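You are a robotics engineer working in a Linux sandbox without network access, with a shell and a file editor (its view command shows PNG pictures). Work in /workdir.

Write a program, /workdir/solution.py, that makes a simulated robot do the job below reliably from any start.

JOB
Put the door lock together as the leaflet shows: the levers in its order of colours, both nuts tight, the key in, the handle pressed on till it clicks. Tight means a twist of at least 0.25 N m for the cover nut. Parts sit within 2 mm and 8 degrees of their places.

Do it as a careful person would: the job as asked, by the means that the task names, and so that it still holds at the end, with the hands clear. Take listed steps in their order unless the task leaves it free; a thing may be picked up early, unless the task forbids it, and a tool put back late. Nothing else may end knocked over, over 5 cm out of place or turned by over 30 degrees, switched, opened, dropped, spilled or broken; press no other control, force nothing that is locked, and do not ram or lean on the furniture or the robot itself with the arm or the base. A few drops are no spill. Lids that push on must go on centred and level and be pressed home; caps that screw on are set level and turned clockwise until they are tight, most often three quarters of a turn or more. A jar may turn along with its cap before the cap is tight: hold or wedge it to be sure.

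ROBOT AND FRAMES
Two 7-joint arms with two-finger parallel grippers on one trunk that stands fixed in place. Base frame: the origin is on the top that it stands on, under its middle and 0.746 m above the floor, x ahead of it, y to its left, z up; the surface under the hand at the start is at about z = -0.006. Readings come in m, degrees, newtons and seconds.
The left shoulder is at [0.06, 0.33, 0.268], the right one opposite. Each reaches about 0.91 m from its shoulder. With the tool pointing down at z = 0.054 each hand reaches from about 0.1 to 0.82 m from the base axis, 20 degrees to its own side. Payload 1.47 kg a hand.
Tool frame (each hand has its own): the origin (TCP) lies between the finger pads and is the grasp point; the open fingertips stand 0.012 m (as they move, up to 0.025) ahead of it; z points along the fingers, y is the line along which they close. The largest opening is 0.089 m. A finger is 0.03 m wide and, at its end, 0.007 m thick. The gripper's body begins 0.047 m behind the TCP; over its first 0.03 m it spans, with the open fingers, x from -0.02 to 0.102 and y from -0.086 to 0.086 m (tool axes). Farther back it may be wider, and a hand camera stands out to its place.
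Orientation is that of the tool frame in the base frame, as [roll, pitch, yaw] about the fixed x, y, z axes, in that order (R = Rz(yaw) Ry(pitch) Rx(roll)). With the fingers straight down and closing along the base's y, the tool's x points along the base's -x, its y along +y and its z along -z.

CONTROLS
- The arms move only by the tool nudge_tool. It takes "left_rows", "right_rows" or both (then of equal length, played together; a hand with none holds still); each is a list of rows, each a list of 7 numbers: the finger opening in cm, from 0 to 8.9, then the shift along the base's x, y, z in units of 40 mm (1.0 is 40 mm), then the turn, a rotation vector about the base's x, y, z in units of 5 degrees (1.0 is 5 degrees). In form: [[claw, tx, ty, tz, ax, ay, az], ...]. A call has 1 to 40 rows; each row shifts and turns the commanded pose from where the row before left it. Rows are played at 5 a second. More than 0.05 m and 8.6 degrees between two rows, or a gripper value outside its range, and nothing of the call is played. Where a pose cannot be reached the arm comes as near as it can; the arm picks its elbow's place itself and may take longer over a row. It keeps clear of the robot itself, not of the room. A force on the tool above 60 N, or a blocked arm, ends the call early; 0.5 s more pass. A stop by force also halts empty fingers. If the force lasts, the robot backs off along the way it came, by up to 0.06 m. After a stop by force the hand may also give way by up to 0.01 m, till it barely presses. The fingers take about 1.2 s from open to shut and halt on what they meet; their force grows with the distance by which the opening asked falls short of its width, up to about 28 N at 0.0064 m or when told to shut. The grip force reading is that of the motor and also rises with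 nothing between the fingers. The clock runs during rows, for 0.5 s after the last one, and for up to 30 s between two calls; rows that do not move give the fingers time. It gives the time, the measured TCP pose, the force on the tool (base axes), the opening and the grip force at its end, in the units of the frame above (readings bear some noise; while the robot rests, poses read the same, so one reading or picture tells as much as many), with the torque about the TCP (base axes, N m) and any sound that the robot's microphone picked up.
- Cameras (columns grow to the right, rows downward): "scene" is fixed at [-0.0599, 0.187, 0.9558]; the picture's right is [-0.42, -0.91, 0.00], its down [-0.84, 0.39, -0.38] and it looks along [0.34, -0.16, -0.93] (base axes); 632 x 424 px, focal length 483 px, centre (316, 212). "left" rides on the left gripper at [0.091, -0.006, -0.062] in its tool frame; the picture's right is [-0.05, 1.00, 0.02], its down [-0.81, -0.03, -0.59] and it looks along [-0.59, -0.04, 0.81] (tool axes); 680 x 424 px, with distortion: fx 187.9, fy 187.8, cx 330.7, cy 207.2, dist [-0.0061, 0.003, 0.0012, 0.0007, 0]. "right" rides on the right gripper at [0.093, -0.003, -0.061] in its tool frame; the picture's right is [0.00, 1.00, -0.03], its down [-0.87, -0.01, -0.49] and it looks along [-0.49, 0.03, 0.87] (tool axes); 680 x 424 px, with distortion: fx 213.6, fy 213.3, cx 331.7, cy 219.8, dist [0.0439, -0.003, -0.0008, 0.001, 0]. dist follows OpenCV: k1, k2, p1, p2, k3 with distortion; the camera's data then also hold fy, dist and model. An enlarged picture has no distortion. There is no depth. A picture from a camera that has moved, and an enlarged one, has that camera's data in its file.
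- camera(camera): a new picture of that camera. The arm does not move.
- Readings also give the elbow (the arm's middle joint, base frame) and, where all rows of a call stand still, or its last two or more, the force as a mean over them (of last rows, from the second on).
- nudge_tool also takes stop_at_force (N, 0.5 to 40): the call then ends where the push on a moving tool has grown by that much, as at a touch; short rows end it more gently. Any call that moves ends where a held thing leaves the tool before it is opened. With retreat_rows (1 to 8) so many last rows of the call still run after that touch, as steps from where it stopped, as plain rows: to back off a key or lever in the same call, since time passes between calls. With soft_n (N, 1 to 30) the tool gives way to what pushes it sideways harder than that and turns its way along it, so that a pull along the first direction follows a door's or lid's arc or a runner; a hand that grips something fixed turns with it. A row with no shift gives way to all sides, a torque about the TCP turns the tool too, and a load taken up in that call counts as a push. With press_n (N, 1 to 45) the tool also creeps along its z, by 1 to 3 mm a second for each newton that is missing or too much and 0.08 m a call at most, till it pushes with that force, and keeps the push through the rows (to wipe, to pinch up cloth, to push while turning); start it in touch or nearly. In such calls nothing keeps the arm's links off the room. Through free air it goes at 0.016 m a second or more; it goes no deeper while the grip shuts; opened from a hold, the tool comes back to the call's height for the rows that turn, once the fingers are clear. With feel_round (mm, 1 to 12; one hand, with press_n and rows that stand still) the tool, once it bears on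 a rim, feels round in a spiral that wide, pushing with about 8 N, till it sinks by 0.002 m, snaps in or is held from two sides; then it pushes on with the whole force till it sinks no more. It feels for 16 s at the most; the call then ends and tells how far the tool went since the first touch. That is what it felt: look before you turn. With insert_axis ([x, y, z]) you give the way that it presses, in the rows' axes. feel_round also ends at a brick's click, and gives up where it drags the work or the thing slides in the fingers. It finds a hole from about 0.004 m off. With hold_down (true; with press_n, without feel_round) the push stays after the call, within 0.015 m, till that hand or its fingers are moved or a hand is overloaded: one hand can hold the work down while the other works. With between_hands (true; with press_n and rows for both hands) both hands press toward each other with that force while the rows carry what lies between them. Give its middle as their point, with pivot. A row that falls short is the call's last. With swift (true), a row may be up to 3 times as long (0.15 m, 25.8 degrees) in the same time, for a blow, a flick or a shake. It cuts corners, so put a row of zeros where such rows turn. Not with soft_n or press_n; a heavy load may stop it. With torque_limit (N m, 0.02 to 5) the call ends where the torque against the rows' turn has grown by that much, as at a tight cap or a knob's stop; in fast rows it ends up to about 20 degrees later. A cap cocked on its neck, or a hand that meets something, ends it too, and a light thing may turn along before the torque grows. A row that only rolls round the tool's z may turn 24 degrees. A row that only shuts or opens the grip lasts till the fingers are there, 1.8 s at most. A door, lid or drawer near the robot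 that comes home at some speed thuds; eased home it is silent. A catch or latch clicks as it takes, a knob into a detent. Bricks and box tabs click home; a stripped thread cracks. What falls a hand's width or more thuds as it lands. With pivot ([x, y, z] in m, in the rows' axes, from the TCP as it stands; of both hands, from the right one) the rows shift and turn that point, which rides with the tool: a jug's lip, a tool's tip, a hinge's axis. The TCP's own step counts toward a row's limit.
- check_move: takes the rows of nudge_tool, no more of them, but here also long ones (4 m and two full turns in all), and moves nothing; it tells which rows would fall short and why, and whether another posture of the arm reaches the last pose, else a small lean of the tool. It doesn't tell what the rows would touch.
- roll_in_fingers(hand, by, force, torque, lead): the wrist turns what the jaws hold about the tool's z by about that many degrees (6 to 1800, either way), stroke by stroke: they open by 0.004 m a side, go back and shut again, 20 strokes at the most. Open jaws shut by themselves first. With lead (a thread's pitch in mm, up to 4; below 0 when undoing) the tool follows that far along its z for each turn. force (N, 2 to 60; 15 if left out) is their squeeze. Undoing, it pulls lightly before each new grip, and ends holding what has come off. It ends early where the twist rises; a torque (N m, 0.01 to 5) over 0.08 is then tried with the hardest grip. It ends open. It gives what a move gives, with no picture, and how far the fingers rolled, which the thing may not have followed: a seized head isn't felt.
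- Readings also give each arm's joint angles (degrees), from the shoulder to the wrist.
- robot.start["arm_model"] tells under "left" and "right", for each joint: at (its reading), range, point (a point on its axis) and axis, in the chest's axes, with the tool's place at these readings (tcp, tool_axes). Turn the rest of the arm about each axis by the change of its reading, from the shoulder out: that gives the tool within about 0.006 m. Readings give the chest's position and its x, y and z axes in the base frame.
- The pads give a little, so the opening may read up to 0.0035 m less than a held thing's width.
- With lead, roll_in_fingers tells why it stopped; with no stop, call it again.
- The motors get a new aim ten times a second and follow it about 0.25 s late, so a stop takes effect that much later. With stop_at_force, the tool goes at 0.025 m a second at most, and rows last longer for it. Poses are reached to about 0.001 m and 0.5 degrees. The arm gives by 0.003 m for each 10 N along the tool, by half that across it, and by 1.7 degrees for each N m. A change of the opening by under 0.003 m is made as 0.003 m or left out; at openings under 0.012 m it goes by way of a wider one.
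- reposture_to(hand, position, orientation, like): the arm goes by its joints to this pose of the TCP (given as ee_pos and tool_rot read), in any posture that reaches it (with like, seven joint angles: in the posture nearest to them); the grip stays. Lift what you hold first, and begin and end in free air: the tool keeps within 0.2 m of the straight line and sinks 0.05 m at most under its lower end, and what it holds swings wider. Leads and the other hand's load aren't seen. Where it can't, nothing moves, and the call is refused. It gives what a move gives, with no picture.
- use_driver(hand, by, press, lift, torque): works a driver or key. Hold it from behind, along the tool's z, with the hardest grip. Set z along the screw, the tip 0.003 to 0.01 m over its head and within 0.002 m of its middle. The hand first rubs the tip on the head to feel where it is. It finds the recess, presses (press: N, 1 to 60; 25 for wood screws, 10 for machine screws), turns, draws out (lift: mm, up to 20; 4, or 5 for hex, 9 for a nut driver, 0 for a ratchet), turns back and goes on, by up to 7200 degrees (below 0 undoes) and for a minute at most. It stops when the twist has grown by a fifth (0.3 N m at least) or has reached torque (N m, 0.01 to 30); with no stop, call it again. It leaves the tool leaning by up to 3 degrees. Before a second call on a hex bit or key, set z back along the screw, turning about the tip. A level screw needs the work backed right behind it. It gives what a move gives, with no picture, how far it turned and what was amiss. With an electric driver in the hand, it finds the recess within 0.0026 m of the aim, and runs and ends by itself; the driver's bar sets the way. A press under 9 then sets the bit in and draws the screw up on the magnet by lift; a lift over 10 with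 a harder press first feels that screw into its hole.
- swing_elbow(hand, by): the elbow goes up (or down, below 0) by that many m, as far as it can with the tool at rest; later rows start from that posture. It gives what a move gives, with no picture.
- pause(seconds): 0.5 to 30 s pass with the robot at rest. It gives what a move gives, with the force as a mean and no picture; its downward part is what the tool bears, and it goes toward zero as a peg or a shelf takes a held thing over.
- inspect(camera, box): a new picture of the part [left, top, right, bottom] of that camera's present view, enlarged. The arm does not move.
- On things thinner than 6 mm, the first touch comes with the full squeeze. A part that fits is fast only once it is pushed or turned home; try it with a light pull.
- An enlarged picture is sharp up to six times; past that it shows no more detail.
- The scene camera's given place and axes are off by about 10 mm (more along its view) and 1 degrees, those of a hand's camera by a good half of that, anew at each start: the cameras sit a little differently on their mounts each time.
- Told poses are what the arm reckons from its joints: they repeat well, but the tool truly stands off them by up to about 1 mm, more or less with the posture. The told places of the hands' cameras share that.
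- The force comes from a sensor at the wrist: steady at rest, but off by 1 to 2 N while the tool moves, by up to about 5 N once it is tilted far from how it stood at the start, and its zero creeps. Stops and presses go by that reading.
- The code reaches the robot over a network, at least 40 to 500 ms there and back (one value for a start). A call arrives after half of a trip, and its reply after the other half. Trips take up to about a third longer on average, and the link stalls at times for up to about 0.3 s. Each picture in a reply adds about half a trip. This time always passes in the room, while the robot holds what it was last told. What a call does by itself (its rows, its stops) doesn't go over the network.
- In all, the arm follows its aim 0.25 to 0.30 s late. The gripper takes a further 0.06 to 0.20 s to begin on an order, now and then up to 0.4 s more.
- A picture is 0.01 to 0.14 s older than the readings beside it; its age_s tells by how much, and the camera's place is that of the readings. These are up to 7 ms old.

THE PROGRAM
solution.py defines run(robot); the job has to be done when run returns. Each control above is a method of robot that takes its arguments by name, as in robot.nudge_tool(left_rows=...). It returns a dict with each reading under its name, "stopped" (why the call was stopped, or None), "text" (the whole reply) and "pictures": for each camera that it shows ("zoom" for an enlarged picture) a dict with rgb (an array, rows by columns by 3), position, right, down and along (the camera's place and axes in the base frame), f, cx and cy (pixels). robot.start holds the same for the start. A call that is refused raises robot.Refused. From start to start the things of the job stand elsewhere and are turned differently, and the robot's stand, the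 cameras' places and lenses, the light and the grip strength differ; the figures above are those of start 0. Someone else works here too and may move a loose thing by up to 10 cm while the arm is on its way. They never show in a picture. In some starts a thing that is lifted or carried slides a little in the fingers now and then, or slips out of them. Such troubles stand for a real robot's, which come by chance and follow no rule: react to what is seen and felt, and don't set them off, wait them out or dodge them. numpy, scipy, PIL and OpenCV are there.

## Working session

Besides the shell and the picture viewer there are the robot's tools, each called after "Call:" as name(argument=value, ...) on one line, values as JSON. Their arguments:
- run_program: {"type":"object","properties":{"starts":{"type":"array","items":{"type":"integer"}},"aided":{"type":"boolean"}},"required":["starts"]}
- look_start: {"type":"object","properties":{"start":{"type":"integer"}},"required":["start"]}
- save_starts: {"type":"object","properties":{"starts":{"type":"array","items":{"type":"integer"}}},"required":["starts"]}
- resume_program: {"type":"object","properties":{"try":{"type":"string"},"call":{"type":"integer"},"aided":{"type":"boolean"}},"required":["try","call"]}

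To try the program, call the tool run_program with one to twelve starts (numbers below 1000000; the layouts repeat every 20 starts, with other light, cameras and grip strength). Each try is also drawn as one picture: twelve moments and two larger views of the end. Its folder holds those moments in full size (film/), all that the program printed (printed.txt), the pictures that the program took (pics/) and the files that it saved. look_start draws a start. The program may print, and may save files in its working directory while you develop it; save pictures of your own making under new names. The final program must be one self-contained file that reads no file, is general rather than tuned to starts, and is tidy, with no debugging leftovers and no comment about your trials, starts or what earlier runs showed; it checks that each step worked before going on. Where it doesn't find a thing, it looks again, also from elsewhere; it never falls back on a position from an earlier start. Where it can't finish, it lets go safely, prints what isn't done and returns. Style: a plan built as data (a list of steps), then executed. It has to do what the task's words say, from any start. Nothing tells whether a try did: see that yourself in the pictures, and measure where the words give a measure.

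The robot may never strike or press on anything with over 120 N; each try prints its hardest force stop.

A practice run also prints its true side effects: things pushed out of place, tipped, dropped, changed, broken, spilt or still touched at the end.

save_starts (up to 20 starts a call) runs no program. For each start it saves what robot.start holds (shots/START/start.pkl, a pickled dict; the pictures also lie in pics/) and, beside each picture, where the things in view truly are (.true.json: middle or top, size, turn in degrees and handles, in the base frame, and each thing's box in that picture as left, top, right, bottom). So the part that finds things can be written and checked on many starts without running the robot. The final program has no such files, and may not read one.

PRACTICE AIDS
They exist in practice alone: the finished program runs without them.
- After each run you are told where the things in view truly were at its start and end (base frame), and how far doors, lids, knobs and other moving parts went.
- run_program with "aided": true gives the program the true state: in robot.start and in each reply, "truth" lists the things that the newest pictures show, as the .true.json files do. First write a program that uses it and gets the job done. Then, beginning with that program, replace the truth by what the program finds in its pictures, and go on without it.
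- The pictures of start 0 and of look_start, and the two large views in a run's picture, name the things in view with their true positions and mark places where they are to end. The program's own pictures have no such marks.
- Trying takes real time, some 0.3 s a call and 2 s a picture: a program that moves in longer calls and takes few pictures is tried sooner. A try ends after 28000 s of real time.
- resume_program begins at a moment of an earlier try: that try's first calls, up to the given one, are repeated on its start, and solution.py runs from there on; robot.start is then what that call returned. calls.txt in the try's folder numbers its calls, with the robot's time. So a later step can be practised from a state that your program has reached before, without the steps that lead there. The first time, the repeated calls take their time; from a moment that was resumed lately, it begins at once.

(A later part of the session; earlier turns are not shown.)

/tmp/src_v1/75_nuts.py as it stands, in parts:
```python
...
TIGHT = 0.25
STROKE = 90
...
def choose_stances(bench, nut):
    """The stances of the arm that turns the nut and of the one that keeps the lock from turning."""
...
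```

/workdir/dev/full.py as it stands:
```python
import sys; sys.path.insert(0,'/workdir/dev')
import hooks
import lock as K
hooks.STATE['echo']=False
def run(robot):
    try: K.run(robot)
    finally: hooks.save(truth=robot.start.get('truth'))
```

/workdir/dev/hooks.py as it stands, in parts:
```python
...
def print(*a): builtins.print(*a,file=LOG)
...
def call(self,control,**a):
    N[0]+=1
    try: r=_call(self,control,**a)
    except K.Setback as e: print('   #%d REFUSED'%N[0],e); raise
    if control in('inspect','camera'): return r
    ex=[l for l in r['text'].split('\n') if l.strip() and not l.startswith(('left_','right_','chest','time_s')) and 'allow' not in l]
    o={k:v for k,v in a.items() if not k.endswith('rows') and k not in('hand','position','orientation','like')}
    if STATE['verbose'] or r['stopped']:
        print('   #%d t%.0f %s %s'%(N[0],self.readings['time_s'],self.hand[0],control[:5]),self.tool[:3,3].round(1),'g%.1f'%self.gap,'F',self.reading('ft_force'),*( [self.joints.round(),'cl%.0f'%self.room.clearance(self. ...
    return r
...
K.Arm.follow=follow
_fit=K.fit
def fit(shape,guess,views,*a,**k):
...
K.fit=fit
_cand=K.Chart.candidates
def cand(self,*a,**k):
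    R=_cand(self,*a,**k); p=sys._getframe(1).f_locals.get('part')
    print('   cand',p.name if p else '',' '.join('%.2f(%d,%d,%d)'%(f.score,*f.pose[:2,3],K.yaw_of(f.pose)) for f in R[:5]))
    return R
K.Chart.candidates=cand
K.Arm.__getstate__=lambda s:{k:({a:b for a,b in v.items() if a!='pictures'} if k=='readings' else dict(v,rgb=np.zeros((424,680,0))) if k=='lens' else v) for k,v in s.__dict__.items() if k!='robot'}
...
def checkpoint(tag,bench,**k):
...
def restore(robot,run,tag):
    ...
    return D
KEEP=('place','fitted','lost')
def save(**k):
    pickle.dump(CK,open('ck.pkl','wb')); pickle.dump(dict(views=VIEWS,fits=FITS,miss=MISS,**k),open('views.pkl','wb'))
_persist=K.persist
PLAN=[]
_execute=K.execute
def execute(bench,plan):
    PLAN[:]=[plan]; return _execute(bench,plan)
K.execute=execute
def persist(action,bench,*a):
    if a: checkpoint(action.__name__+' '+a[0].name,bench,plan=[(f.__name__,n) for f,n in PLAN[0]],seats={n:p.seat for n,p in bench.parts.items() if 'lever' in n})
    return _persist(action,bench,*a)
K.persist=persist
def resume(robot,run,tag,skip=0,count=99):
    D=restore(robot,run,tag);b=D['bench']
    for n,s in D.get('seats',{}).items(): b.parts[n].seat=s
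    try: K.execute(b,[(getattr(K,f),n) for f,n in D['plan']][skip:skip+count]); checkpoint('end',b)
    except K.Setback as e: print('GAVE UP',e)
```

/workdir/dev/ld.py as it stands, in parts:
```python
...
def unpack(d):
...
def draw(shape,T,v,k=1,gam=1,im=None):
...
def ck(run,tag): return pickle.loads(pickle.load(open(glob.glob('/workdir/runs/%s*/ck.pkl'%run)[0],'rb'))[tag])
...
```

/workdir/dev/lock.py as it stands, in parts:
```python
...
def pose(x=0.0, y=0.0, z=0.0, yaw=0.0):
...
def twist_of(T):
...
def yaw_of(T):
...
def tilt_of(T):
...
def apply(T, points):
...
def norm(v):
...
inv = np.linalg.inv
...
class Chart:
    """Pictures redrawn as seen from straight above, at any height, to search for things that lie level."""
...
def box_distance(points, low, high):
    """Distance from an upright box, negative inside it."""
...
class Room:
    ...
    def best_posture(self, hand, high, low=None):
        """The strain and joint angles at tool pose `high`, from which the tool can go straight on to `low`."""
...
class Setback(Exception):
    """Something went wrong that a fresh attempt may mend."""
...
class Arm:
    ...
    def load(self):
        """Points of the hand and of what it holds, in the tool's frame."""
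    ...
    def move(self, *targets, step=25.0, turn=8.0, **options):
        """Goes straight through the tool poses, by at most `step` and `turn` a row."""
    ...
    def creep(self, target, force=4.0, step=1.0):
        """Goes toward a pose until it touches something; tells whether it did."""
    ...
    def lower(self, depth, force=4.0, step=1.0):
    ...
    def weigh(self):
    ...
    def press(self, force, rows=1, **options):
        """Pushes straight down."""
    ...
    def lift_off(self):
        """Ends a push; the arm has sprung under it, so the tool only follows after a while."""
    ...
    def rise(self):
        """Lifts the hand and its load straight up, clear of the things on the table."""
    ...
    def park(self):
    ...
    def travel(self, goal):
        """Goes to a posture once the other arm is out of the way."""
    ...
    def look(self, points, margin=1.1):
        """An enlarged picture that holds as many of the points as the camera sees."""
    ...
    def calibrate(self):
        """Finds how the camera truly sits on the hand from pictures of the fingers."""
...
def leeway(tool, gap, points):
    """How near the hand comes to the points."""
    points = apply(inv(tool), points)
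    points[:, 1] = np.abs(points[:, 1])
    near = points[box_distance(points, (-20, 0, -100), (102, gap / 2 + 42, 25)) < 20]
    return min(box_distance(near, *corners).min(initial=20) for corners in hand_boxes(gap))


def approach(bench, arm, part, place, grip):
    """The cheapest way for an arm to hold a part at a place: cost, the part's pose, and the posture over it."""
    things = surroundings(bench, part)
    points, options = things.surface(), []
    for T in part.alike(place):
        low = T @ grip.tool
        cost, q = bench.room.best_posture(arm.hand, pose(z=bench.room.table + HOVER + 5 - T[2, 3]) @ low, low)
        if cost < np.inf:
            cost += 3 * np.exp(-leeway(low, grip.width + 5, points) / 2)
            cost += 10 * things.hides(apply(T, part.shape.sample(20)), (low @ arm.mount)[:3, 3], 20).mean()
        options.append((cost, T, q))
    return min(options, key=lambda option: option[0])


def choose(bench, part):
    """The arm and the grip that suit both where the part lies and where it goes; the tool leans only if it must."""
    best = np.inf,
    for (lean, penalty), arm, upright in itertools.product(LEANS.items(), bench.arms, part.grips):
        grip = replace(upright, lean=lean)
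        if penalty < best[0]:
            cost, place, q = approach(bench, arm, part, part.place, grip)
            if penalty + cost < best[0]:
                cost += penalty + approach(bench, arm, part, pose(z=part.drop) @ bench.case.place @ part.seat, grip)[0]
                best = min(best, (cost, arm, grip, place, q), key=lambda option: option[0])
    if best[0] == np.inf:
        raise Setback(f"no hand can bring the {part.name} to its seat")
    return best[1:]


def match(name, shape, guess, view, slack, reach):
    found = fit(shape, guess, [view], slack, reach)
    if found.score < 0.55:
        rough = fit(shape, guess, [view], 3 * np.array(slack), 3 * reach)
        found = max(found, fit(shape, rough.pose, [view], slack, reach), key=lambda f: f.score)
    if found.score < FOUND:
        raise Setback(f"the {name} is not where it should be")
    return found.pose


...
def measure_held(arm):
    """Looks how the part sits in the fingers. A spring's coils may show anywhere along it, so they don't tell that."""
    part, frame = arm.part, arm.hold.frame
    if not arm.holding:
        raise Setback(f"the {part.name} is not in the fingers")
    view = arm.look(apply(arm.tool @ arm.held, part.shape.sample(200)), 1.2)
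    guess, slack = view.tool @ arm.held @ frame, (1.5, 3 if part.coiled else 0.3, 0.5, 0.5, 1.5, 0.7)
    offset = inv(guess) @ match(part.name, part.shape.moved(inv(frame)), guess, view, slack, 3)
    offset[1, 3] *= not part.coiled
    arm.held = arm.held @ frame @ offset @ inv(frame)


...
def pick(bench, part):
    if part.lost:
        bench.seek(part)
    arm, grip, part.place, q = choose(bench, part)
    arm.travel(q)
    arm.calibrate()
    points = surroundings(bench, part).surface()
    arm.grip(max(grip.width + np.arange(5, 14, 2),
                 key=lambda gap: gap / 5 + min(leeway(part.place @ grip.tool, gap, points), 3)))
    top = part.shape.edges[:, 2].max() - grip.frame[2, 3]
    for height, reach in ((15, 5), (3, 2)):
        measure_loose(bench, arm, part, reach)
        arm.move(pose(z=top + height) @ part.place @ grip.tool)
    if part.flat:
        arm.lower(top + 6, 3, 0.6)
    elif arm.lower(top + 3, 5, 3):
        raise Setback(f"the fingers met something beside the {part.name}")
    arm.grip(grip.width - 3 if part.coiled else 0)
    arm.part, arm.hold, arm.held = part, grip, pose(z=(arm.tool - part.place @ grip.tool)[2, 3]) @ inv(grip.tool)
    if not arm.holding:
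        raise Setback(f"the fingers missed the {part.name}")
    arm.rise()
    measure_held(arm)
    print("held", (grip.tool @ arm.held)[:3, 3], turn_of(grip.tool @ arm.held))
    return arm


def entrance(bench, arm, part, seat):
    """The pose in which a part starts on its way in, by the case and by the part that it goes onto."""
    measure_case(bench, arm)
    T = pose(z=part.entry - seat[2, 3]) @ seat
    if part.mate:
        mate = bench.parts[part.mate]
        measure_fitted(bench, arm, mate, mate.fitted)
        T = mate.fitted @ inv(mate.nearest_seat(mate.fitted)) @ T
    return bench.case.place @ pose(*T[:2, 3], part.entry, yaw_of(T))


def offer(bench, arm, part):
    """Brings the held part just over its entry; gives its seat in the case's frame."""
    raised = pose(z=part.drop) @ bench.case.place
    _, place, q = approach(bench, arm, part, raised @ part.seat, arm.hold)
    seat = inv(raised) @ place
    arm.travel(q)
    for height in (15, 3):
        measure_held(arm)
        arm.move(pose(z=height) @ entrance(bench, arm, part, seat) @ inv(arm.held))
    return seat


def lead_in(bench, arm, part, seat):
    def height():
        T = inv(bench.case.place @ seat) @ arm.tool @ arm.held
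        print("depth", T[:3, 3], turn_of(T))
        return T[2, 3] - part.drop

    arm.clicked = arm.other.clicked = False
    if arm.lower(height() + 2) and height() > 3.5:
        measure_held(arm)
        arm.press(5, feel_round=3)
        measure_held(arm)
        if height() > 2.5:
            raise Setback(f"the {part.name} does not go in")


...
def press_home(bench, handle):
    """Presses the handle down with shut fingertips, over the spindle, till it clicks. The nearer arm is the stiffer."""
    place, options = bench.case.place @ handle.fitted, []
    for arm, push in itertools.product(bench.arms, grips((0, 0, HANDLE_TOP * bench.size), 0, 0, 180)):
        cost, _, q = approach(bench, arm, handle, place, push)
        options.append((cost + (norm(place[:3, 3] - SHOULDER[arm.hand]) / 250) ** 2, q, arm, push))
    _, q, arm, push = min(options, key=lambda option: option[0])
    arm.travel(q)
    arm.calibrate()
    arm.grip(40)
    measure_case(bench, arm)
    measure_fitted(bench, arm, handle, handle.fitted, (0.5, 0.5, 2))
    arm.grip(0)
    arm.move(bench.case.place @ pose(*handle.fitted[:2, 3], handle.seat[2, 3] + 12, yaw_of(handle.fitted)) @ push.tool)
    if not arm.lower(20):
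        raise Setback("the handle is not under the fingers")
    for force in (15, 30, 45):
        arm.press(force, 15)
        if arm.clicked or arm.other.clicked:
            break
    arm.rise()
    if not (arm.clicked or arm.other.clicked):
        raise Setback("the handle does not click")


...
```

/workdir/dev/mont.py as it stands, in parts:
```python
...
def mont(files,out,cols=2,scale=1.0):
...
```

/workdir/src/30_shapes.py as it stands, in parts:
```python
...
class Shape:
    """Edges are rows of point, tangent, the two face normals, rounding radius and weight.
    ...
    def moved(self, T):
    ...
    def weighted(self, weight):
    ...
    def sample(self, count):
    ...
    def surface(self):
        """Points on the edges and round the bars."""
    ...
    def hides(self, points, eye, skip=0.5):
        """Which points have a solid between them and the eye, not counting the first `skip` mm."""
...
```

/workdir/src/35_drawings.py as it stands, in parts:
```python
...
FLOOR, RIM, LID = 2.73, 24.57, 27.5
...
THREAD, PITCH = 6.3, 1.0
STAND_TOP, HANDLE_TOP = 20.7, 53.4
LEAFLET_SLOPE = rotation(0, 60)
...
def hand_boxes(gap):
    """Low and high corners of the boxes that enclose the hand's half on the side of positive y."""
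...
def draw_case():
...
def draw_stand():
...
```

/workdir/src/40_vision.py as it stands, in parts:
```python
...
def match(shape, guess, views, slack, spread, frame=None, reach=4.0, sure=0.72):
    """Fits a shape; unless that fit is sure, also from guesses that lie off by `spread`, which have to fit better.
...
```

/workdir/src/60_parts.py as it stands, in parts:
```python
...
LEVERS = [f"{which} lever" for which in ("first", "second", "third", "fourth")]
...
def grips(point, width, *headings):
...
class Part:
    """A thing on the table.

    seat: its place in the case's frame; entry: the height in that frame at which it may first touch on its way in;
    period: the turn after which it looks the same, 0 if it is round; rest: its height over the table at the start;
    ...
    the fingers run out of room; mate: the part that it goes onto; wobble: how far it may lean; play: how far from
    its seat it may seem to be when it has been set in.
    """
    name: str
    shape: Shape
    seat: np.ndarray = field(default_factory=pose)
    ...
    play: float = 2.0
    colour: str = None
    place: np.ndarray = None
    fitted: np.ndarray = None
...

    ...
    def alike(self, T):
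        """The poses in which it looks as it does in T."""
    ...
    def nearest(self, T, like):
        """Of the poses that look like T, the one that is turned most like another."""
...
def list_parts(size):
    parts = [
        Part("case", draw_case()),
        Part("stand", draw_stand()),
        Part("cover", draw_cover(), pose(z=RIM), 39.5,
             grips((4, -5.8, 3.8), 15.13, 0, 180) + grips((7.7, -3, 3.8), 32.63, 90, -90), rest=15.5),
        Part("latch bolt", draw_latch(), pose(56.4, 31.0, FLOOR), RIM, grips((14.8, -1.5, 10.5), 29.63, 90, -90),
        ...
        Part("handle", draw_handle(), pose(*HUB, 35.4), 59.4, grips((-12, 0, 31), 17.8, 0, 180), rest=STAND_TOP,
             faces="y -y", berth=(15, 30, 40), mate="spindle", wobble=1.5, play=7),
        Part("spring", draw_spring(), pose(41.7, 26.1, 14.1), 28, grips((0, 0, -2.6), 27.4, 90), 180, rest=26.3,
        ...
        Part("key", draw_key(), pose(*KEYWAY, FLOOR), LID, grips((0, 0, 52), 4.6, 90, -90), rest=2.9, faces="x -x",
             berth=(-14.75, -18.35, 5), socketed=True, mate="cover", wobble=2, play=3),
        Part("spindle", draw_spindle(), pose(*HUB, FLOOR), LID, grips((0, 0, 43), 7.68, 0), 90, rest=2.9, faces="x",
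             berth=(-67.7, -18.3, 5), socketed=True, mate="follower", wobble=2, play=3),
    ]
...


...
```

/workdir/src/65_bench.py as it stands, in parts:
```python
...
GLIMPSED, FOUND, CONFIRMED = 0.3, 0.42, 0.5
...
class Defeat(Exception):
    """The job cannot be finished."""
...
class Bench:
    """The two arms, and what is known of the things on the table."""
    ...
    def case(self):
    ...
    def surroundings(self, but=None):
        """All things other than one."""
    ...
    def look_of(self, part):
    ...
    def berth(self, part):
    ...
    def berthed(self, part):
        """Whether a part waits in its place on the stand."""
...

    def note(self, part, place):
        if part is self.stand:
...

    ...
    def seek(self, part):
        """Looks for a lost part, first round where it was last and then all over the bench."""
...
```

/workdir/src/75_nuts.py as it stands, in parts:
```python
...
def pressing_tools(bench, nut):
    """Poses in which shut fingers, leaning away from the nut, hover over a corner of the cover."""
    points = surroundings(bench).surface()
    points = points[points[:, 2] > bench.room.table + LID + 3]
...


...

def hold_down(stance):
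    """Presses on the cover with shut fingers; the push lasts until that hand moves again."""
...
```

View /workdir/dev/a.png

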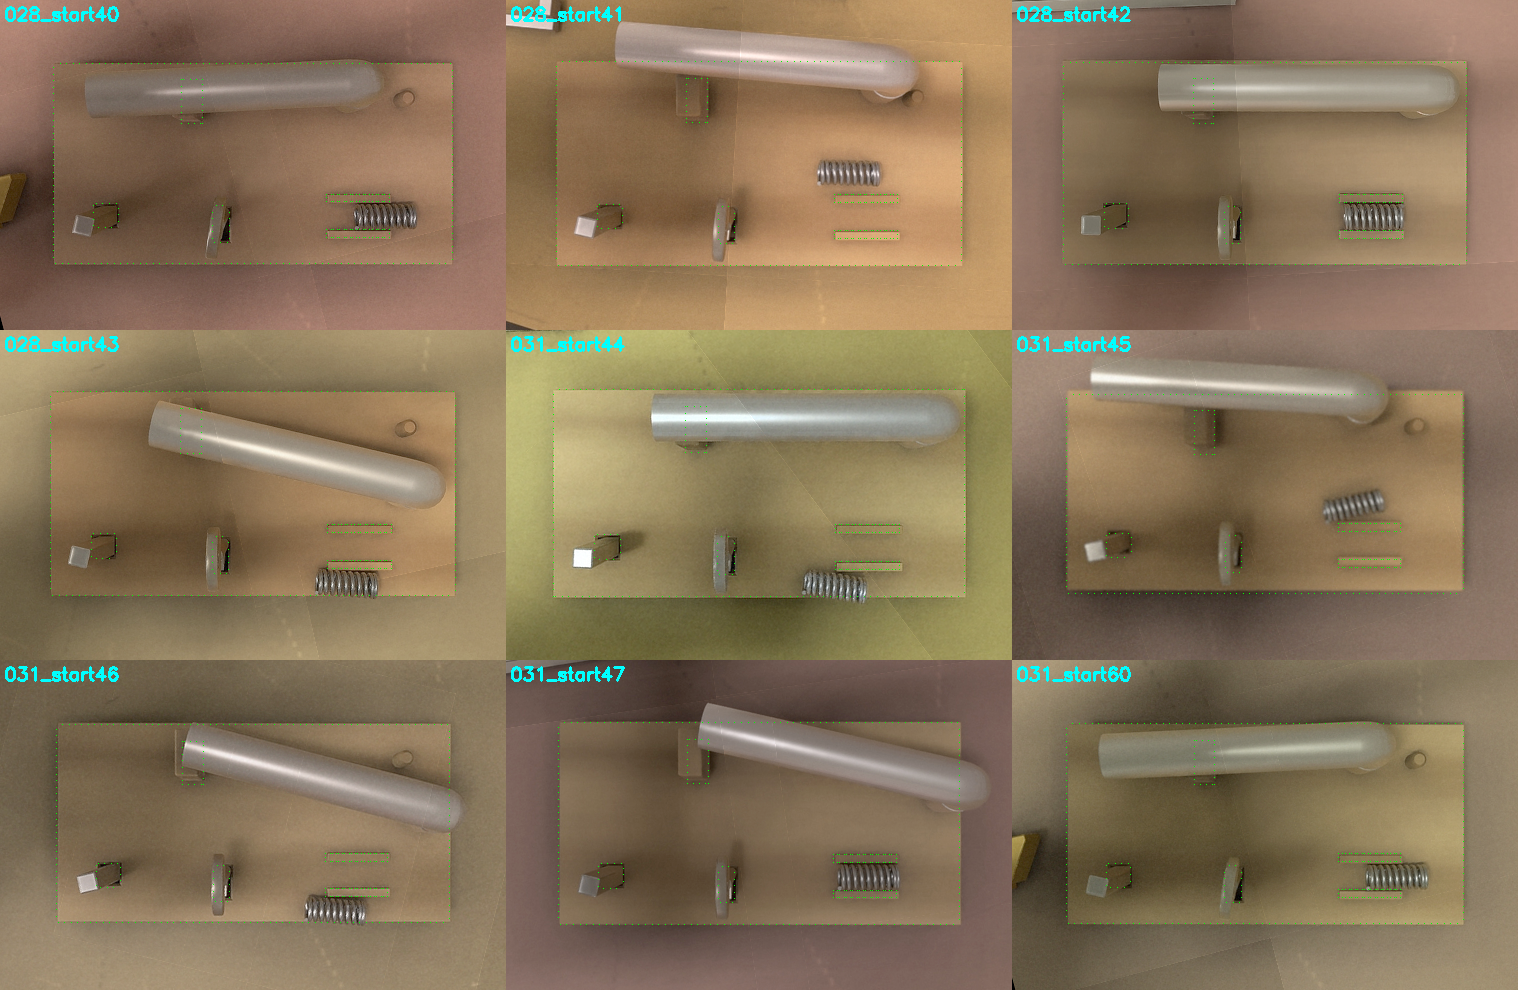

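```bash
cd /workdir && cat > src/70_steps.py <<'E'
# ---------------------------------------------------------------- choosing a grip

LEANS = {0: 0, -20: 10, 15: 12, -45: 14}


def leeway(tool, gap, points):
    """How near the hand comes to the points."""
    points = apply(inv(tool), points)
    points[:, 1] = np.abs(points[:, 1])
    near = points[box_distance(points, (-20, 0, -100), (102, gap / 2 + 42, 25)) < 20]
    return min(box_distance(near, *corners).min(initial=20) for corners in hand_boxes(gap))


def approach(bench, arm, part, place, grip):
    """The cheapest way for an arm to hold a part at a place: cost, the part's pose, and the posture over it."""
    things = bench.surroundings(part)
    points, options = things.surface(), []
    for T in part.alike(place):
        low = T @ grip.tool
        cost, q = bench.room.best_posture(arm.hand, pose(z=bench.room.table + HOVER + 5 - T[2, 3]) @ low, low)
        if cost < np.inf:
            cost += 3 * np.exp(-leeway(low, grip.width + 5, points) / 2)
            cost += 10 * things.hides(apply(T, part.shape.sample(20)), (low @ arm.mount)[:3, 3], 20).mean()
        options.append((cost, T, q))
    return min(options, key=lambda option: option[0])


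def squared(bench, part):
    """The pose in which to take a part; one in a socket is squared up with that, or it would wedge there."""
    if not (part.socketed and bench.berthed(part)):
        return part.place
    return part.nearest(bench.berth(part), part.place)


def choose(bench, part):
    """The arm and the grip that suit both where the part lies and where it goes; the tool leans only if it must."""
    best = np.inf,
    for (lean, penalty), arm, upright in itertools.product(LEANS.items(), bench.arms, part.grips):
        grip = replace(upright, lean=lean)
        if penalty < best[0]:
            cost, place, q = approach(bench, arm, part, part.place, grip)
            if penalty + cost < best[0]:
                cost += penalty + approach(bench, arm, part, pose(z=part.drop) @ bench.case.place @ part.seat, grip)[0]
                best = min(best, (cost, arm, grip, place, q), key=lambda option: option[0])
    if best[0] == np.inf:
        raise Defeat(f"no hand can bring the {part.name} to its seat")
    return best[1:]


# ---------------------------------------------------------------- measuring from close by

def measure(arm, name, shape, guess, slack, spread, **options):
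    view = arm.look(apply(guess, shape.sample(200)), 1.25)
    found = match(shape, guess, [view], slack, spread, **options)
    if found.score < FOUND:
        raise Setback(f"the {name} is not where it should be")
    return found.pose


def screens(bench, arm, part, place):
    """What may hide a part at a place from an arm's camera, in the part's frame."""
    shape = bench.surroundings(part)
    if arm.part:
        shape += arm.part.shape.moved(arm.tool @ arm.held)
    return shape.weighted(0).moved(inv(place))


def measure_loose(bench, arm, part, spread=6):
    """Looks where a thing lies; if it is not there, it counts as lost."""
    shape = Shape(bench.look_of(part).edges, part.shape.solids) + screens(bench, arm, part, part.place)
    slack = 2.5, 2.5, 0.05 if part.coiled else 0.7, part.wobble, part.wobble, 2.5
    turn = np.degrees(spread / norm(shape.sample(50) - shape.middle).max()) if part.period else 0
    part.lost = True
    bench.note(part, measure(arm, part.name, shape, part.place, slack, (spread, spread, 0, 0, 0, min(turn, 12)),
                             sure=0.72 if part.grips else 0.5))


def measure_held(arm):
    """Looks how the part sits in the fingers. A spring's coils may show anywhere along it, so they don't tell that."""
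    part, frame = arm.part, arm.hold.frame
    if not arm.holding:
        raise Setback(f"the {part.name} is not in the fingers")
    view = arm.look(apply(arm.tool @ arm.held, part.shape.sample(200)), 1.3)
    guess, slack = view.tool @ arm.held, (1.5, 3 if part.coiled else 0.3, 0.5, 0.5, 1.5, 1.0)
    found = match(part.shape, guess, [view], slack, (4, 0, 3, 0, 8, 0), guess @ frame, 3)
    if found.score < FOUND:
        put_back(arm)
        raise Setback(f"the {part.name} sits askew in the fingers")
    offset = inv(guess @ frame) @ found.pose @ frame
    offset[1, 3] *= not part.coiled
    arm.held = arm.held @ frame @ offset @ inv(frame)


def measure_fitted(bench, arm, part, guess, slack=(1.5, 1.5, 0.3), spread=(0,) * 6):
    """Looks how a part sits in the case; its pose is in the case's frame."""
    guess = bench.case.place @ guess
    shape = part.shape + screens(bench, arm, part, guess)
    return inv(bench.case.place) @ measure(arm, part.name, shape, guess, (*slack, part.wobble, part.wobble, 3), spread)


# ---------------------------------------------------------------- handling the parts

def lift(arm, tare):
    """Lifts the held part clear, unless something that it is caught in comes up with it."""
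    start = arm.aim
    arm.move(pose(z=45) @ start, step=8)
    if arm.weigh() - tare > arm.part.weight + 0.8:
        arm.creep(start, 5, 3)
        part = release(arm)
        raise Setback(f"the {part.name} is caught")
    arm.rise()


def release(arm):
    """Opens the fingers and draws them back; the part counts as lost until it has been seen again."""
    part = arm.part
    part.place, part.lost, arm.part = arm.tool @ arm.held, True, None
    arm.grip(arm.hold.width + 5)
    arm.rise()
    return part


def put_back(arm):
    """Sets the held part down where it was taken from."""
    posture, tool = arm.source
    arm.rise()
    arm.travel(posture)
    arm.move(pose(z=45) @ tool)
    arm.creep(tool, 3, 2)
    release(arm)


def pick(bench, part):
    arm, grip, part.place, q = choose(bench, part)
    arm.travel(q)
    arm.calibrate()
    if bench.berthed(part):
        measure_loose(bench, arm, bench.stand)
    measure_loose(bench, arm, part)
    points = (bench.surroundings(part) + part.shape.moved(part.place)).surface()
    arm.grip(max(grip.width + np.arange(5, 22 if part.socketed else 14, 2),
                 key=lambda gap: gap / 10 + min(leeway(squared(bench, part) @ grip.tool, gap, points), 3)))
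    top = part.shape.edges[:, 2].max() - grip.frame[2, 3]
    arm.move(squared(bench, part) @ pose(z=top + 15) @ grip.tool)
    if part.socketed and bench.berthed(part):
        measure_loose(bench, arm, bench.stand)
    measure_loose(bench, arm, part, 3)
    tool = squared(bench, part) @ grip.tool
    arm.move(squared(bench, part) @ pose(z=top + 3) @ grip.tool)
    tare = arm.weigh()
    if part.flat and tilt_of(part.place) < 3 and not bench.over_case(part):
        arm.creep(pose(z=-3) @ tool, 3, 0.6)
    else:
        arm.creep(tool, 5, 3)
    if arm.tool[2, 3] > tool[2, 3] + 2.5:
        part.lost = part.handled = True
        raise Setback(f"the fingers met something beside the {part.name}")
    arm.grip(grip.width - 3 if part.coiled else 0)
    arm.part, arm.hold, arm.source, part.handled = part, grip, (q, arm.aim), True
    arm.held = inv(pose(z=(arm.tool - tool)[2, 3]) @ tool) @ tool @ inv(grip.tool)
    if not arm.holding or arm.gap > grip.width + 3:
        release(arm)
        raise Setback(f"the fingers missed the {part.name}")
    lift(arm, tare)
    measure_held(arm)
    return arm


def entrance(bench, arm, part, seat):
    """The pose in which a part starts on its way in, by the case and by the part that it goes onto."""
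    measure_loose(bench, arm, bench.case)
    T = pose(z=part.entry - seat[2, 3]) @ seat
    if part.mate:
        mate = bench.parts[part.mate]
        mate.fitted = measure_fitted(bench, arm, mate, mate.fitted)
        T = mate.fitted @ inv(mate.nearest(mate.seat, mate.fitted)) @ T
    return bench.case.place @ pose(*T[:2, 3], part.entry, yaw_of(T))


def offer(bench, arm, part):
    """Brings the held part just over its entry; gives its seat in the case's frame."""
    raised = pose(z=part.drop) @ bench.case.place
    cost, place, q = approach(bench, arm, part, raised @ part.seat, arm.hold)
    if cost == np.inf:
        put_back(arm)
        raise Setback(f"the {arm.hand} hand cannot bring the {part.name} to its seat")
    seat = inv(raised) @ place
    arm.travel(q)
    for height in (15, 3):
        measure_held(arm)
        arm.move(pose(z=height) @ entrance(bench, arm, part, seat) @ inv(arm.held))
    return seat


def lead_in(bench, arm, part, seat):
    """Lowers the held part into its seat, feeling round for it if it bears on a rim."""
    def height():
        return (inv(bench.case.place @ seat) @ arm.tool @ arm.held)[2, 3] - part.drop

    arm.clicked = arm.other.clicked = False
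    tare = arm.weigh()
    if arm.lower(height() + 2) and height() > 3.5:
        measure_held(arm)
        if tilt_of(arm.tool @ arm.held) < 2.5:
            arm.press(5, feel_round=3)
            measure_held(arm)
        if height() > 3:
            arm.lift_off()
            lift(arm, tare - part.weight)
            raise Setback(f"the {part.name} does not go in")
    if not arm.holding:
        raise Setback(f"the {part.name} is not in the fingers")


def let_go(bench, arm, part, seat):
    release(arm)
    measure_loose(bench, arm, bench.case)
    bench.note(part, bench.case.place @ measure_fitted(bench, arm, part, seat, spread=(3, 3, 0, 0, 0, 8)))
    if not bench.accept(part):
        raise Setback(f"the {part.name} does not sit right")


def set_in(bench, part):
    """Brings a part to its seat, from wherever it is by now."""
    arm = next((arm for arm in bench.arms if arm.part is part), None)
    for thing in (bench.case, bench.stand, part):
        if thing.lost:
            bench.seek(thing)
    if arm or not bench.accept(part):
        arm = arm or pick(bench, part)
        seat = offer(bench, arm, part)
        lead_in(bench, arm, part, seat)
        let_go(bench, arm, part, seat)


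def touch(bench, part, pushes):
    """Brings shut fingertips down on a part in the lock; the nearer arm is the stiffer. Gives arm and seated pose."""
    set_in(bench, part)
    place, options = bench.case.place @ part.seat, []
    for arm, push in itertools.product(bench.arms, pushes):
        cost, T, q = approach(bench, arm, part, place, push)
        options.append((cost + (norm(place[:3, 3] - SHOULDER[arm.hand]) / 250) ** 2, q, arm, T @ push.tool))
    cost, q, arm, tool = min(options, key=lambda option: option[0])
    if cost == np.inf:
        raise Defeat(f"no hand gets to the {part.name}")
    tool = inv(bench.case.place) @ tool
    arm.travel(q)
    arm.calibrate()
    arm.grip(40)
    arm.move(pose(z=25) @ bench.case.place @ tool)
    measure_loose(bench, arm, bench.case)
    arm.grip(0)
    arm.move(pose(z=12) @ bench.case.place @ tool)
    if not arm.lower(16, 3):
        part.fitted, part.lost = None, True
        raise Setback(f"the {part.name} is not under the fingers")
    return arm, bench.case.place @ tool


def tuck_in(bench, spring):
    """Pushes the spring down into its pocket, where the fingers that brought it have no room."""
    arm, home = touch(bench, spring, grips((0, 0, SPRING_RADIUS * bench.size), 0, 90))
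    for force in (6, 12):
        if arm.tool[2, 3] > home[2, 3] + 0.8:
            arm.press(force, 8)
    seated = arm.tool[2, 3] < home[2, 3] + 2
    arm.rise()
    spring.fitted, spring.lost = spring.seat if seated else None, not seated
    if not seated:
        raise Setback("the spring does not go down")


def press_home(bench, handle):
    """Presses the handle down over the spindle till it clicks."""
    arm, _ = touch(bench, handle, grips((0, 0, HANDLE_TOP * bench.size), 0, 0, 180))
    for force in (15, 30, 45):
        arm.press(force, 15)
        if arm.clicked or arm.other.clicked:
            break
    arm.rise()
    if not (arm.clicked or arm.other.clicked):
        raise Setback("the handle does not click")
E
python3 - <<'E'
def sub(f,a,b):
    s=open(f).read(); assert s.count(a)==1,(f,a,s.count(a)); open(f,'w').write(s.replace(a,b))
sub('/workdir/src/65_bench.py','''    def note(self, part, place):''','''    def over_case(self, part):
        edges = self.case.shape.edges[:, :2]
        return box_distance(apply(inv(self.case.place) @ part.place, part.shape.middle)[:2], edges.min(0), edges.max(0)) < 0

    def accept(self, part):
        """Counts a part as fitted if it lies in its seat; tells whether it does."""
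        if part.fitted is None and part.seated(inv(self.case.place) @ part.place):
            part.fitted = inv(self.case.place) @ part.place
        return part.fitted is not None

    def note(self, part, place):''')
sub('/workdir/src/35_drawings.py','STAND_TOP, HANDLE_TOP = 20.7, 53.4','STAND_TOP, HANDLE_TOP, SPRING_RADIUS = 20.7, 53.4, 5.65')
f='/workdir/src/60_parts.py'
sub(f,'''    its seat it may seem to be when it has been set in.''','''    its seat it may seem to be when it has been set in; weight: the most that it weighs, in N.''')
sub(f,'''    colour: str = None
''','''    weight: float = 0.9
    colour: str = None
''')
sub(f,'Part("case", draw_case()),','Part("case", draw_case(), wobble=0.1),')
sub(f,'Part("stand", draw_stand()),','Part("stand", draw_stand(), wobble=0.1),')
sub(f,'32.63, 90, -90), rest=15.5),','32.63, 90, -90), rest=15.5, weight=2),')
sub(f,'mate="cover", wobble=2, play=3)','mate="cover", wobble=2, play=3, weight=0.25)')
sub(f,'mate="follower", wobble=2, play=3)','mate="follower", wobble=2, play=3, weight=0.25)')
f='/workdir/src/75_nuts.py'
sub(f,'points = surroundings(bench).surface()','points = bench.surroundings().surface()')
s=open(f).read();s=s[:s.index('def hold_down')]+'''@contextlib.contextmanager
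def taking(stance):
    """The arm comes to its stance, and leaves it by the way it came whatever happens there."""
    arm = stance.arm
    arm.go(stance.outside)
    outside, opening = arm.aim, arm.opening
    try:
        yield
    finally:
        arm.grip(opening)
        arm.lift_off()
        arm.move(outside)


def hold_down(arm, tool):
    """Presses on the cover with shut fingers; the push lasts until that hand moves again."""
    arm.move(pose(z=15) @ tool, tool, step=12)
    if not arm.lower(22, 4, 1.5):
        raise Setback("the cover is not under the fingers")
    arm.press(25, 8, hold_down=True)


def stroke(arm, nut, torque, turn=15.0):
    """Turns the nut by one stroke at most, and goes back open; tells whether the twist rose to the torque."""
    start, opening = arm.aim, arm.opening
    arm.grip(0)
    if arm.gap < nut.grips[0].width - 4:
        raise Setback(f"the {nut.name} is not between the fingers")
    reply = arm.move(start @ pose(yaw=STROKE), turn=turn, torque_limit=torque)
    arm.grip(opening)
    arm.move(start, turn=8 if reply["stopped"] else 15)
    return "torque" in (reply["stopped"] or "")


def nut_height(bench, arm, nut):
    """Looks how far the nut still stands over the cover."""
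    measure_loose(bench, arm, bench.case)
    guess = pose(*nut.seat[:2, 3], nut.fitted[2, 3])
    nut.fitted = measure_fitted(bench, arm, nut, guess, (0.2, 0.2, 2), (0, 0, 3, 0, 0, 0))
    return nut.fitted[2, 3] - LID * bench.size


def run_down(bench, arm, nut, tool):
    """Turns the nut until it bears on the cover, and on until the pads slip. The tool's pose is in the case's frame."""
    snug = False
    for _ in range(12):
        if nut_height(bench, arm, nut) < 1.2 and snug:
            for _ in range(4):
                stroke(arm, nut, 2 * TIGHT, 8)
            if any(stroke(arm, nut, TIGHT) for _ in range(3)):
                return
        arm.move(bench.case.place @ tool @ pose(yaw=-STROKE / 2))
        snug = any(stroke(arm, nut, TIGHT) for _ in range(360 // STROKE))
    raise Setback(f"the {nut.name} does not come tight")


def tighten(bench, nut):
    """One hand holds the lock down while the other turns the nut."""
    set_in(bench, nut)
    turner, holder = choose_stances(bench, nut)
    arm, to_case = turner.arm, inv(bench.case.place)
    arm.other.park()
    arm.other.grip(0)
    arm.calibrate()
    arm.grip(nut.grips[0].width + 10)
    with taking(turner):
        for over in (26, 0):
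            nut_height(bench, arm, nut)
            arm.move(pose(z=over) @ bench.case.place @ to_case @ turner.tool, step=12)
        with taking(holder):
            hold_down(holder.arm, bench.case.place @ to_case @ holder.tool)
            run_down(bench, arm, nut, to_case @ turner.tool)
    measure_loose(bench, arm, bench.case)
'''
open(f,'w').write(s)
E
cat > src/80_plan.py <<'E'
# ---------------------------------------------------------------- the plan

@dataclass
class Step:
    text: str
    action: callable
    part: str = None


def stand_clear(bench):
    for arm in sorted(bench.arms, key=lambda arm: -norm(arm.joints - HOME[arm.hand])):
        arm.park()


PLAN = [
    Step("find the case", find_case),
    Step("read the leaflet", read_leaflet),
    Step("find the parts", find_parts),
    Step("put the latch bolt in", set_in, "latch bolt"),
    Step("put the follower in", set_in, "follower"),
    Step("put the spring in", set_in, "spring"),
    Step("tuck the spring down", tuck_in, "spring"),
    Step("put the dead bolt in", set_in, "dead bolt"),
    *(Step(f"put the {lever} in", set_in, lever) for lever in LEVERS),
    Step("put the spacer on", set_in, "spacer"),
    Step("put the cover on", set_in, "cover"),
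    Step("put the first nut on", set_in, "first nut"),
    Step("tighten the first nut", tighten, "first nut"),
    Step("put the second nut on", set_in, "second nut"),
    Step("tighten the second nut", tighten, "second nut"),
    Step("put the key in", set_in, "key"),
    Step("put the spindle in", set_in, "spindle"),
    Step("put the rose on", set_in, "rose"),
    Step("put the handle on", set_in, "handle"),
    Step("press the handle home", press_home, "handle"),
    Step("bring the hands clear", stand_clear),
]
ATTEMPTS = 6


def back_off(bench):
    """Lifts the hands after a setback; a part that has left the fingers counts as lost below them."""
    for arm in bench.arms:
        with contextlib.suppress(Setback):
            if arm.part and not arm.holding:
                release(arm)
            arm.rise()


def persist(bench, step):
    """Does a step, trying afresh after each setback."""
    for _ in range(ATTEMPTS):
        try:
            return step.action(bench, bench.parts[step.part]) if step.part else step.action(bench)
        except Setback as setback:
            print(f"Setback: {setback}.")
            back_off(bench)
    raise Defeat(f"{ATTEMPTS} attempts to {step.text} failed")


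def give_up(bench):
    for arm in bench.arms:
        with contextlib.suppress(Setback):
            if arm.part:
                put_back(arm)
    back_off(bench)
    with contextlib.suppress(Setback):
        stand_clear(bench)


def execute(bench, plan):
    for k, step in enumerate(plan):
        try:
            persist(bench, step)
        except Defeat as defeat:
            give_up(bench)
            print(f"Stopped: {defeat}. Not done: {', '.join(step.text for step in plan[k:])}.")
            return
    print("The lock is together.")


def run(robot):
    execute(Bench(robot), PLAN)
E
for s in 45 47; do awk '/^== /{tag=$3" "$4} /stop_at_force.: [35]\}/{n=1; a=$0; next} n>0{n++} n==4{print tag; print substr(a,1,90); print substr($0,1,90); n=0}' runs/031_start$s/log.txt | paste - - - | sed -E 's/ +#[^F]*F//g' | cut -c1-100; done
```

```text
latch bolt	 [-0.3  0.1  0.1] {'stop_at_force': 5} 	 [-0.4  0.2 -1.4]  
follower call	 [ 0.   0.1 -0.1] {'stop_at_force': 5} 	 [-0.1 -0.2 -1.1]  
spring call	 [ 0.5 -0.9  0.6] {'stop_at_force': 5} 	 [-0.2  0.1 -0.3]  
dead bolt	 [-0.2 -0.1  0. ] {'stop_at_force': 5} 	 [-0.1 -0.3 -1.9]  
red lever	 [-0.2 -0.5  2.7] {'stop_at_force': 3} 	 [ 0.  -0.3 -0.5]  
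yellow lever	 [ 0.  -0.5  2.7] {'stop_at_force': 3} 	 [ 0.   0.  -0.4]  
green lever	 [-0.2 -0.2  1. ] {'stop_at_force': 3} sto	 [-0.2  0.  -0.3]  
blue lever	 [-0.2 -0.4  0.9] {'stop_at_force': 3} sto	 [ 0.  -0.2  0. ]  
spacer call	 [-0.1 -0.4 -0.1] {'stop_at_force': 3} sto	 [-0.1 -0.5 -0.3]  
cover call	 [ 0.  -0.5 -0.3] {'stop_at_force': 5} 	 [-0.1 -0.1 -1.8]  
first nut	 [-0.1 -0.5  0.1] {'stop_at_force': 5} 	 [-0.1 -0.5 -0.3]  
second nut	 [ 0.4 -0.2  0.4] {'stop_at_force': 5} 	 [ 0.1 -0.4 -0.6]  
key call	 [-0.4 -0.8  0.2] {'stop_at_force': 5} 	 [-0.3 -0.7 -0.2]  
spindle call	 [-0.4 -0.9  0.3] {'stop_at_force': 5} 	 [-0.2 -1.  -2.4]  
latch bolt	 [-0.4 -0.1  0. ] {'stop_at_force': 5} 	 [-0.3 -0.3 -1.5]  
follower call	 [ 0.4  0.  -0.2] {'stop_at_force': 5} 	 [-0.1  0.1 -0.6]  
spring call	 [-0.2  0.  -0.1] {'stop_at_force': 5} 	 [-0.1  0.1 -0.2]  
dead bolt	 [-0.3 -0.3  0.3] {'stop_at_force': 5} 	 [ 0.   0.  -2.4]  
red lever	 [-0.4  0.2  0. ] {'stop_at_force': 3} 	 [ 0.   0.  -0.4]  
yellow lever	 [0.  0.1 0.3] {'stop_at_force': 3} sto	 [-0.3  0.1 -0.2]  
green lever	 [-0.3 -0.2 -0.1] {'stop_at_force': 3} 	 [-0.5  0.  -0.5]  
blue lever	 [-0.5  0.2  0.2] {'stop_at_force': 3} 	 [-0.7  0.  -0.1]  
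spacer call	 [-0.2  0.4 -0.1] {'stop_at_force': 3} sto	 [ 0.1  0.2 -0.4]  
cover call	 [-0.4  0.2 -0.2] {'stop_at_force': 5} 	 [-0.3  0.3 -4.4]  
first nut	 [ 0.   0.3 -0.2] {'stop_at_force': 5} 	 [-0.1 -0.1 -0.8]  
second nut	 [-0.6  0.4 -0.3] {'stop_at_force': 5} 	 [-0.3  0.2 -0.6]  
```

```bash
cd /workdir && python3 - <<'E'
import re
def sub(f,a,b,n=1):
    s=open(f).read(); assert s.count(a)==n or n==0,(f,a,s.count(a)); open(f,'w').write(s.replace(a,b))
f='src/60_parts.py'
sub(f,'weight: float = 0.9','weight: float = 5.0');sub(f,', rest=15.5, weight=2),',', rest=15.5),');sub(f,'wobble=1.5, play=7)','wobble=1.5, play=7, weight=1.2)')
f='src/70_steps.py'
sub(f,'measure_held(arm)','measure_held(bench, arm)',0)
sub(f,'found = match(part.shape, guess, [view], slack, (4, 0, 3, 0, 8, 0), guess @ frame, 3)','shape = part.shape + bench.surroundings(part).weighted(0).moved(inv(guess))\n    found = match(shape, guess, [view], slack, (4, 0, 3, 0, 8, 0), guess @ frame, 3)')
f='dev/hooks.py';s=open(f).read();s=s[:s.index('_persist=K.persist')]+'''_persist=K.persist
def persist(bench,step):
    if step.part: checkpoint(step.action.__name__+' '+step.part,bench)
    return _persist(bench,step)
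K.persist=persist
def resume(robot,run,tag,skip=0,count=99):
    b=restore(robot,run,tag)['bench']
    k=[s.action.__name__+' '+(s.part or '') for s in K.PLAN].index(tag)
    K.execute(b,K.PLAN[k+skip:k+skip+count]); checkpoint('end',b); return b
_held=K.measure_held
def measure_held(b,arm):
    _held(b,arm); f=arm.hold.frame; print('      held',K.twist_of(K.inv(f)@arm.hold.tool@arm.held@f),'to seat',K.twist_of(K.inv(arm.part.nearest(b.case.place@arm.part.seat,arm.tool@arm.held))@arm.tool@arm.held))
K.measure_held=measure_held
_lead=K.lead_in
def lead_in(b,arm,part,seat):
    _lead(b,arm,part,seat); print('   DEPTH',K.twist_of(K.inv(b.case.place@seat)@arm.tool@arm.held))
K.lead_in=lead_in
_accept=K.Bench.accept
def accept(b,p):
    was=p.fitted is not None; r=_accept(b,p); T=K.inv(b.case.place)@p.place
    if not was and p.handled: print('   FITTED' if r else '   LOOSE',p.name,K.twist_of(K.inv(p.nearest(p.seat,T))@T))
    return r
K.Bench.accept=accept
_choose=K.choose
def choose(b,p):
    r=_choose(b,p); print('   choose',r[0].hand,K.twist_of(r[1].frame).round(),'lean',r[1].lean,'at',K.twist_of(r[2]).round()); return r
K.choose=choose
'''
a=s.index('_fit=K.fit');b=s.index('_cand=')
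s=s[:a]+'''_match=K.match
def match(shape,guess,views,*a,**k):
    t=time.process_time(); f=_match(shape,guess,views,*a,**k); fr=sys._getframe(1); L=fr.f_locals
    name=L.get('name') or L['part'].name; M=K.pose(*shape.middle)
    print('      fit%d v%s %s: %.2f seen %.0f'%(len(FITS),getattr(views[-1],'n','?'),name,f.score,f.seen),K.twist_of(K.inv(guess@M)@f.pose@M),'%.1fs'%(time.process_time()-t),'CONFIRM' if len(views)>1 else '')
    FITS.append(dict(name=name,shape=K.Shape(shape.edges.astype(np.float32),shape.solids),guess=guess,views=[getattr(v,'n',None) for v in views],fit=f,args=(a,k)))
    return f
K.match=match
'''+s[b:]
s=s.replace("KEEP=('place','fitted','lost')","KEEP=('place','fitted','lost','colour','handled')")
s=s.replace("""    R=_cand(self,*a,**k); p=sys._getframe(1).f_locals.get('part')
    print('   cand',p.name if p else '',' '.join('%.2f(%d,%d,%d)'%(f.score,*f.pose[:2,3],K.yaw_of(f.pose)) for f in R[:5]))
    return R
K.Chart.candidates=cand""","""    t=time.process_time(); R=_cand(self,*a,**k)
    print('   cand',a[0].name,' '.join('%.2f(%d,%d,%d y%d t%d)'%(f.score,*f.pose[:3,3],K.yaw_of(f.pose),K.tilt_of(f.pose)) for f in R[:5]),'%.0fs'%(time.process_time()-t))
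    return R
K.Bench.sightings=cand""").replace('_cand=K.Chart.candidates','_cand=K.Bench.sightings')
s=s.replace("'left_','right_','chest','time_s'","'left_','right_','chest','time_s','head pan'")
open(f,'w').write(s)
E
./build.sh; cp dev/full.py solution.py; python3 -m pyflakes dev/lock.py 2>&1 | head; cd dev; cat > t10.py <<'E'
from ld import *
def f64(s): return Shape(s.edges.astype(float),s.solids)
def tst(D,n,slack,spread,reach=3,shape=None,mid=False):
    F=[F for F in D['fits'] if F['views'][-1]==n][0];v=unpack(D['views'][n]);sh=shape or f64(F['shape']);g=F['guess']
    t=time.time();f=match(sh,g,[v],slack,spread,None if mid else g,reach);print(n,F['name'],'%.2f'%f.score,twist_of(inv(g)@f.pose),'%.1fs'%(time.time()-t));return draw(sh,f.pose,v,1,.7)
ims=[]
D=load(31,47);ims.append(tst(D,97,(2.5,2.5,.7,.4,.4,2.5),(6,6,0,0,0,10),4,mid=True))
D=load(31,46)
for n in(43,44,46,48,49): im=tst(D,n,(1.5,.3,.5,.5,1.5,1.),(4,0,3,0,8,0))
ims.append(im)
D=load(31,45);b=ck('031_start45','set_in key')['bench'];P=list_parts(b.size)['key']
for n in (180,181): ims.append(tst(D,n,(2.5,2.5,.5,2,2,2.5),(6,6,0,0,0,10),4,P.shape,True))
ims.append(tst(D,192,(1.5,1.5,.3,2,2,3),(0,0,0,0,0,0),4,P.shape.moved(pose(*-P.shape.middle))))
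for g in P.grips[1:]:
  for n in (182,183,186,189,190): im=tst(D,n,(1.5,.3,.5,.5,1.5,1.),(4,0,3,0,8,0),3,P.shape.moved(inv(g.frame)))
  ims.append(im)
mont(ims,'a.png',3,.75)
E
OMP_NUM_THREADS=1 python3 t10.py
```

```text
python3.13: No module named pyflakes
97 blue lever 0.88 [-1.01 -9.66  0.99 -0.03  0.16  0.34] 0.4s
43 follower 0.77 [-0.31  0.03 -0.16 -0.12  0.43 -0.12] 0.0s
44 follower 0.61 [-0.12 -0.03 -0.29 -0.02  0.07  0.34] 0.4s
46 follower 0.60 [-0.14 -0.02 -0.18 -0.04 -0.08  0.21] 0.4s
48 follower 0.66 [-0.07  0.03 -0.06  0.09 -0.04  0.13] 0.4s
49 follower 0.63 [-0.38 -0.03  0.21  0.04  0.53  0.71] 0.4s
180 key 0.56 [-6.78 -2.47 -0.04  1.72 -2.74  0.19] 0.4s
181 key 0.68 [ 1.12 -6.21 -0.16  0.2  -1.28 -0.25] 0.4s
192 key 0.58 [ 0.54 -2.43 -0.07  2.35 -0.34  1.67] 0.0s
182 key 0.60 [ 4.82  0.02 -0.2   0.12  8.25 -0.47] 0.3s
183 key 0.62 [ 0.46 -0.   -0.07 -0.06 -0.08 -0.07] 0.3s
186 key 0.63 [ 5.48  0.03 -3.4  -0.29  0.51  0.32] 0.3s
189 key 0.62 [ 5.57 -0.09 -3.08 -0.13  0.31  0.5 ] 0.3s
190 key 0.50 [ 2.3   0.1  -3.72  0.11  8.06 -0.02] 0.3s
```

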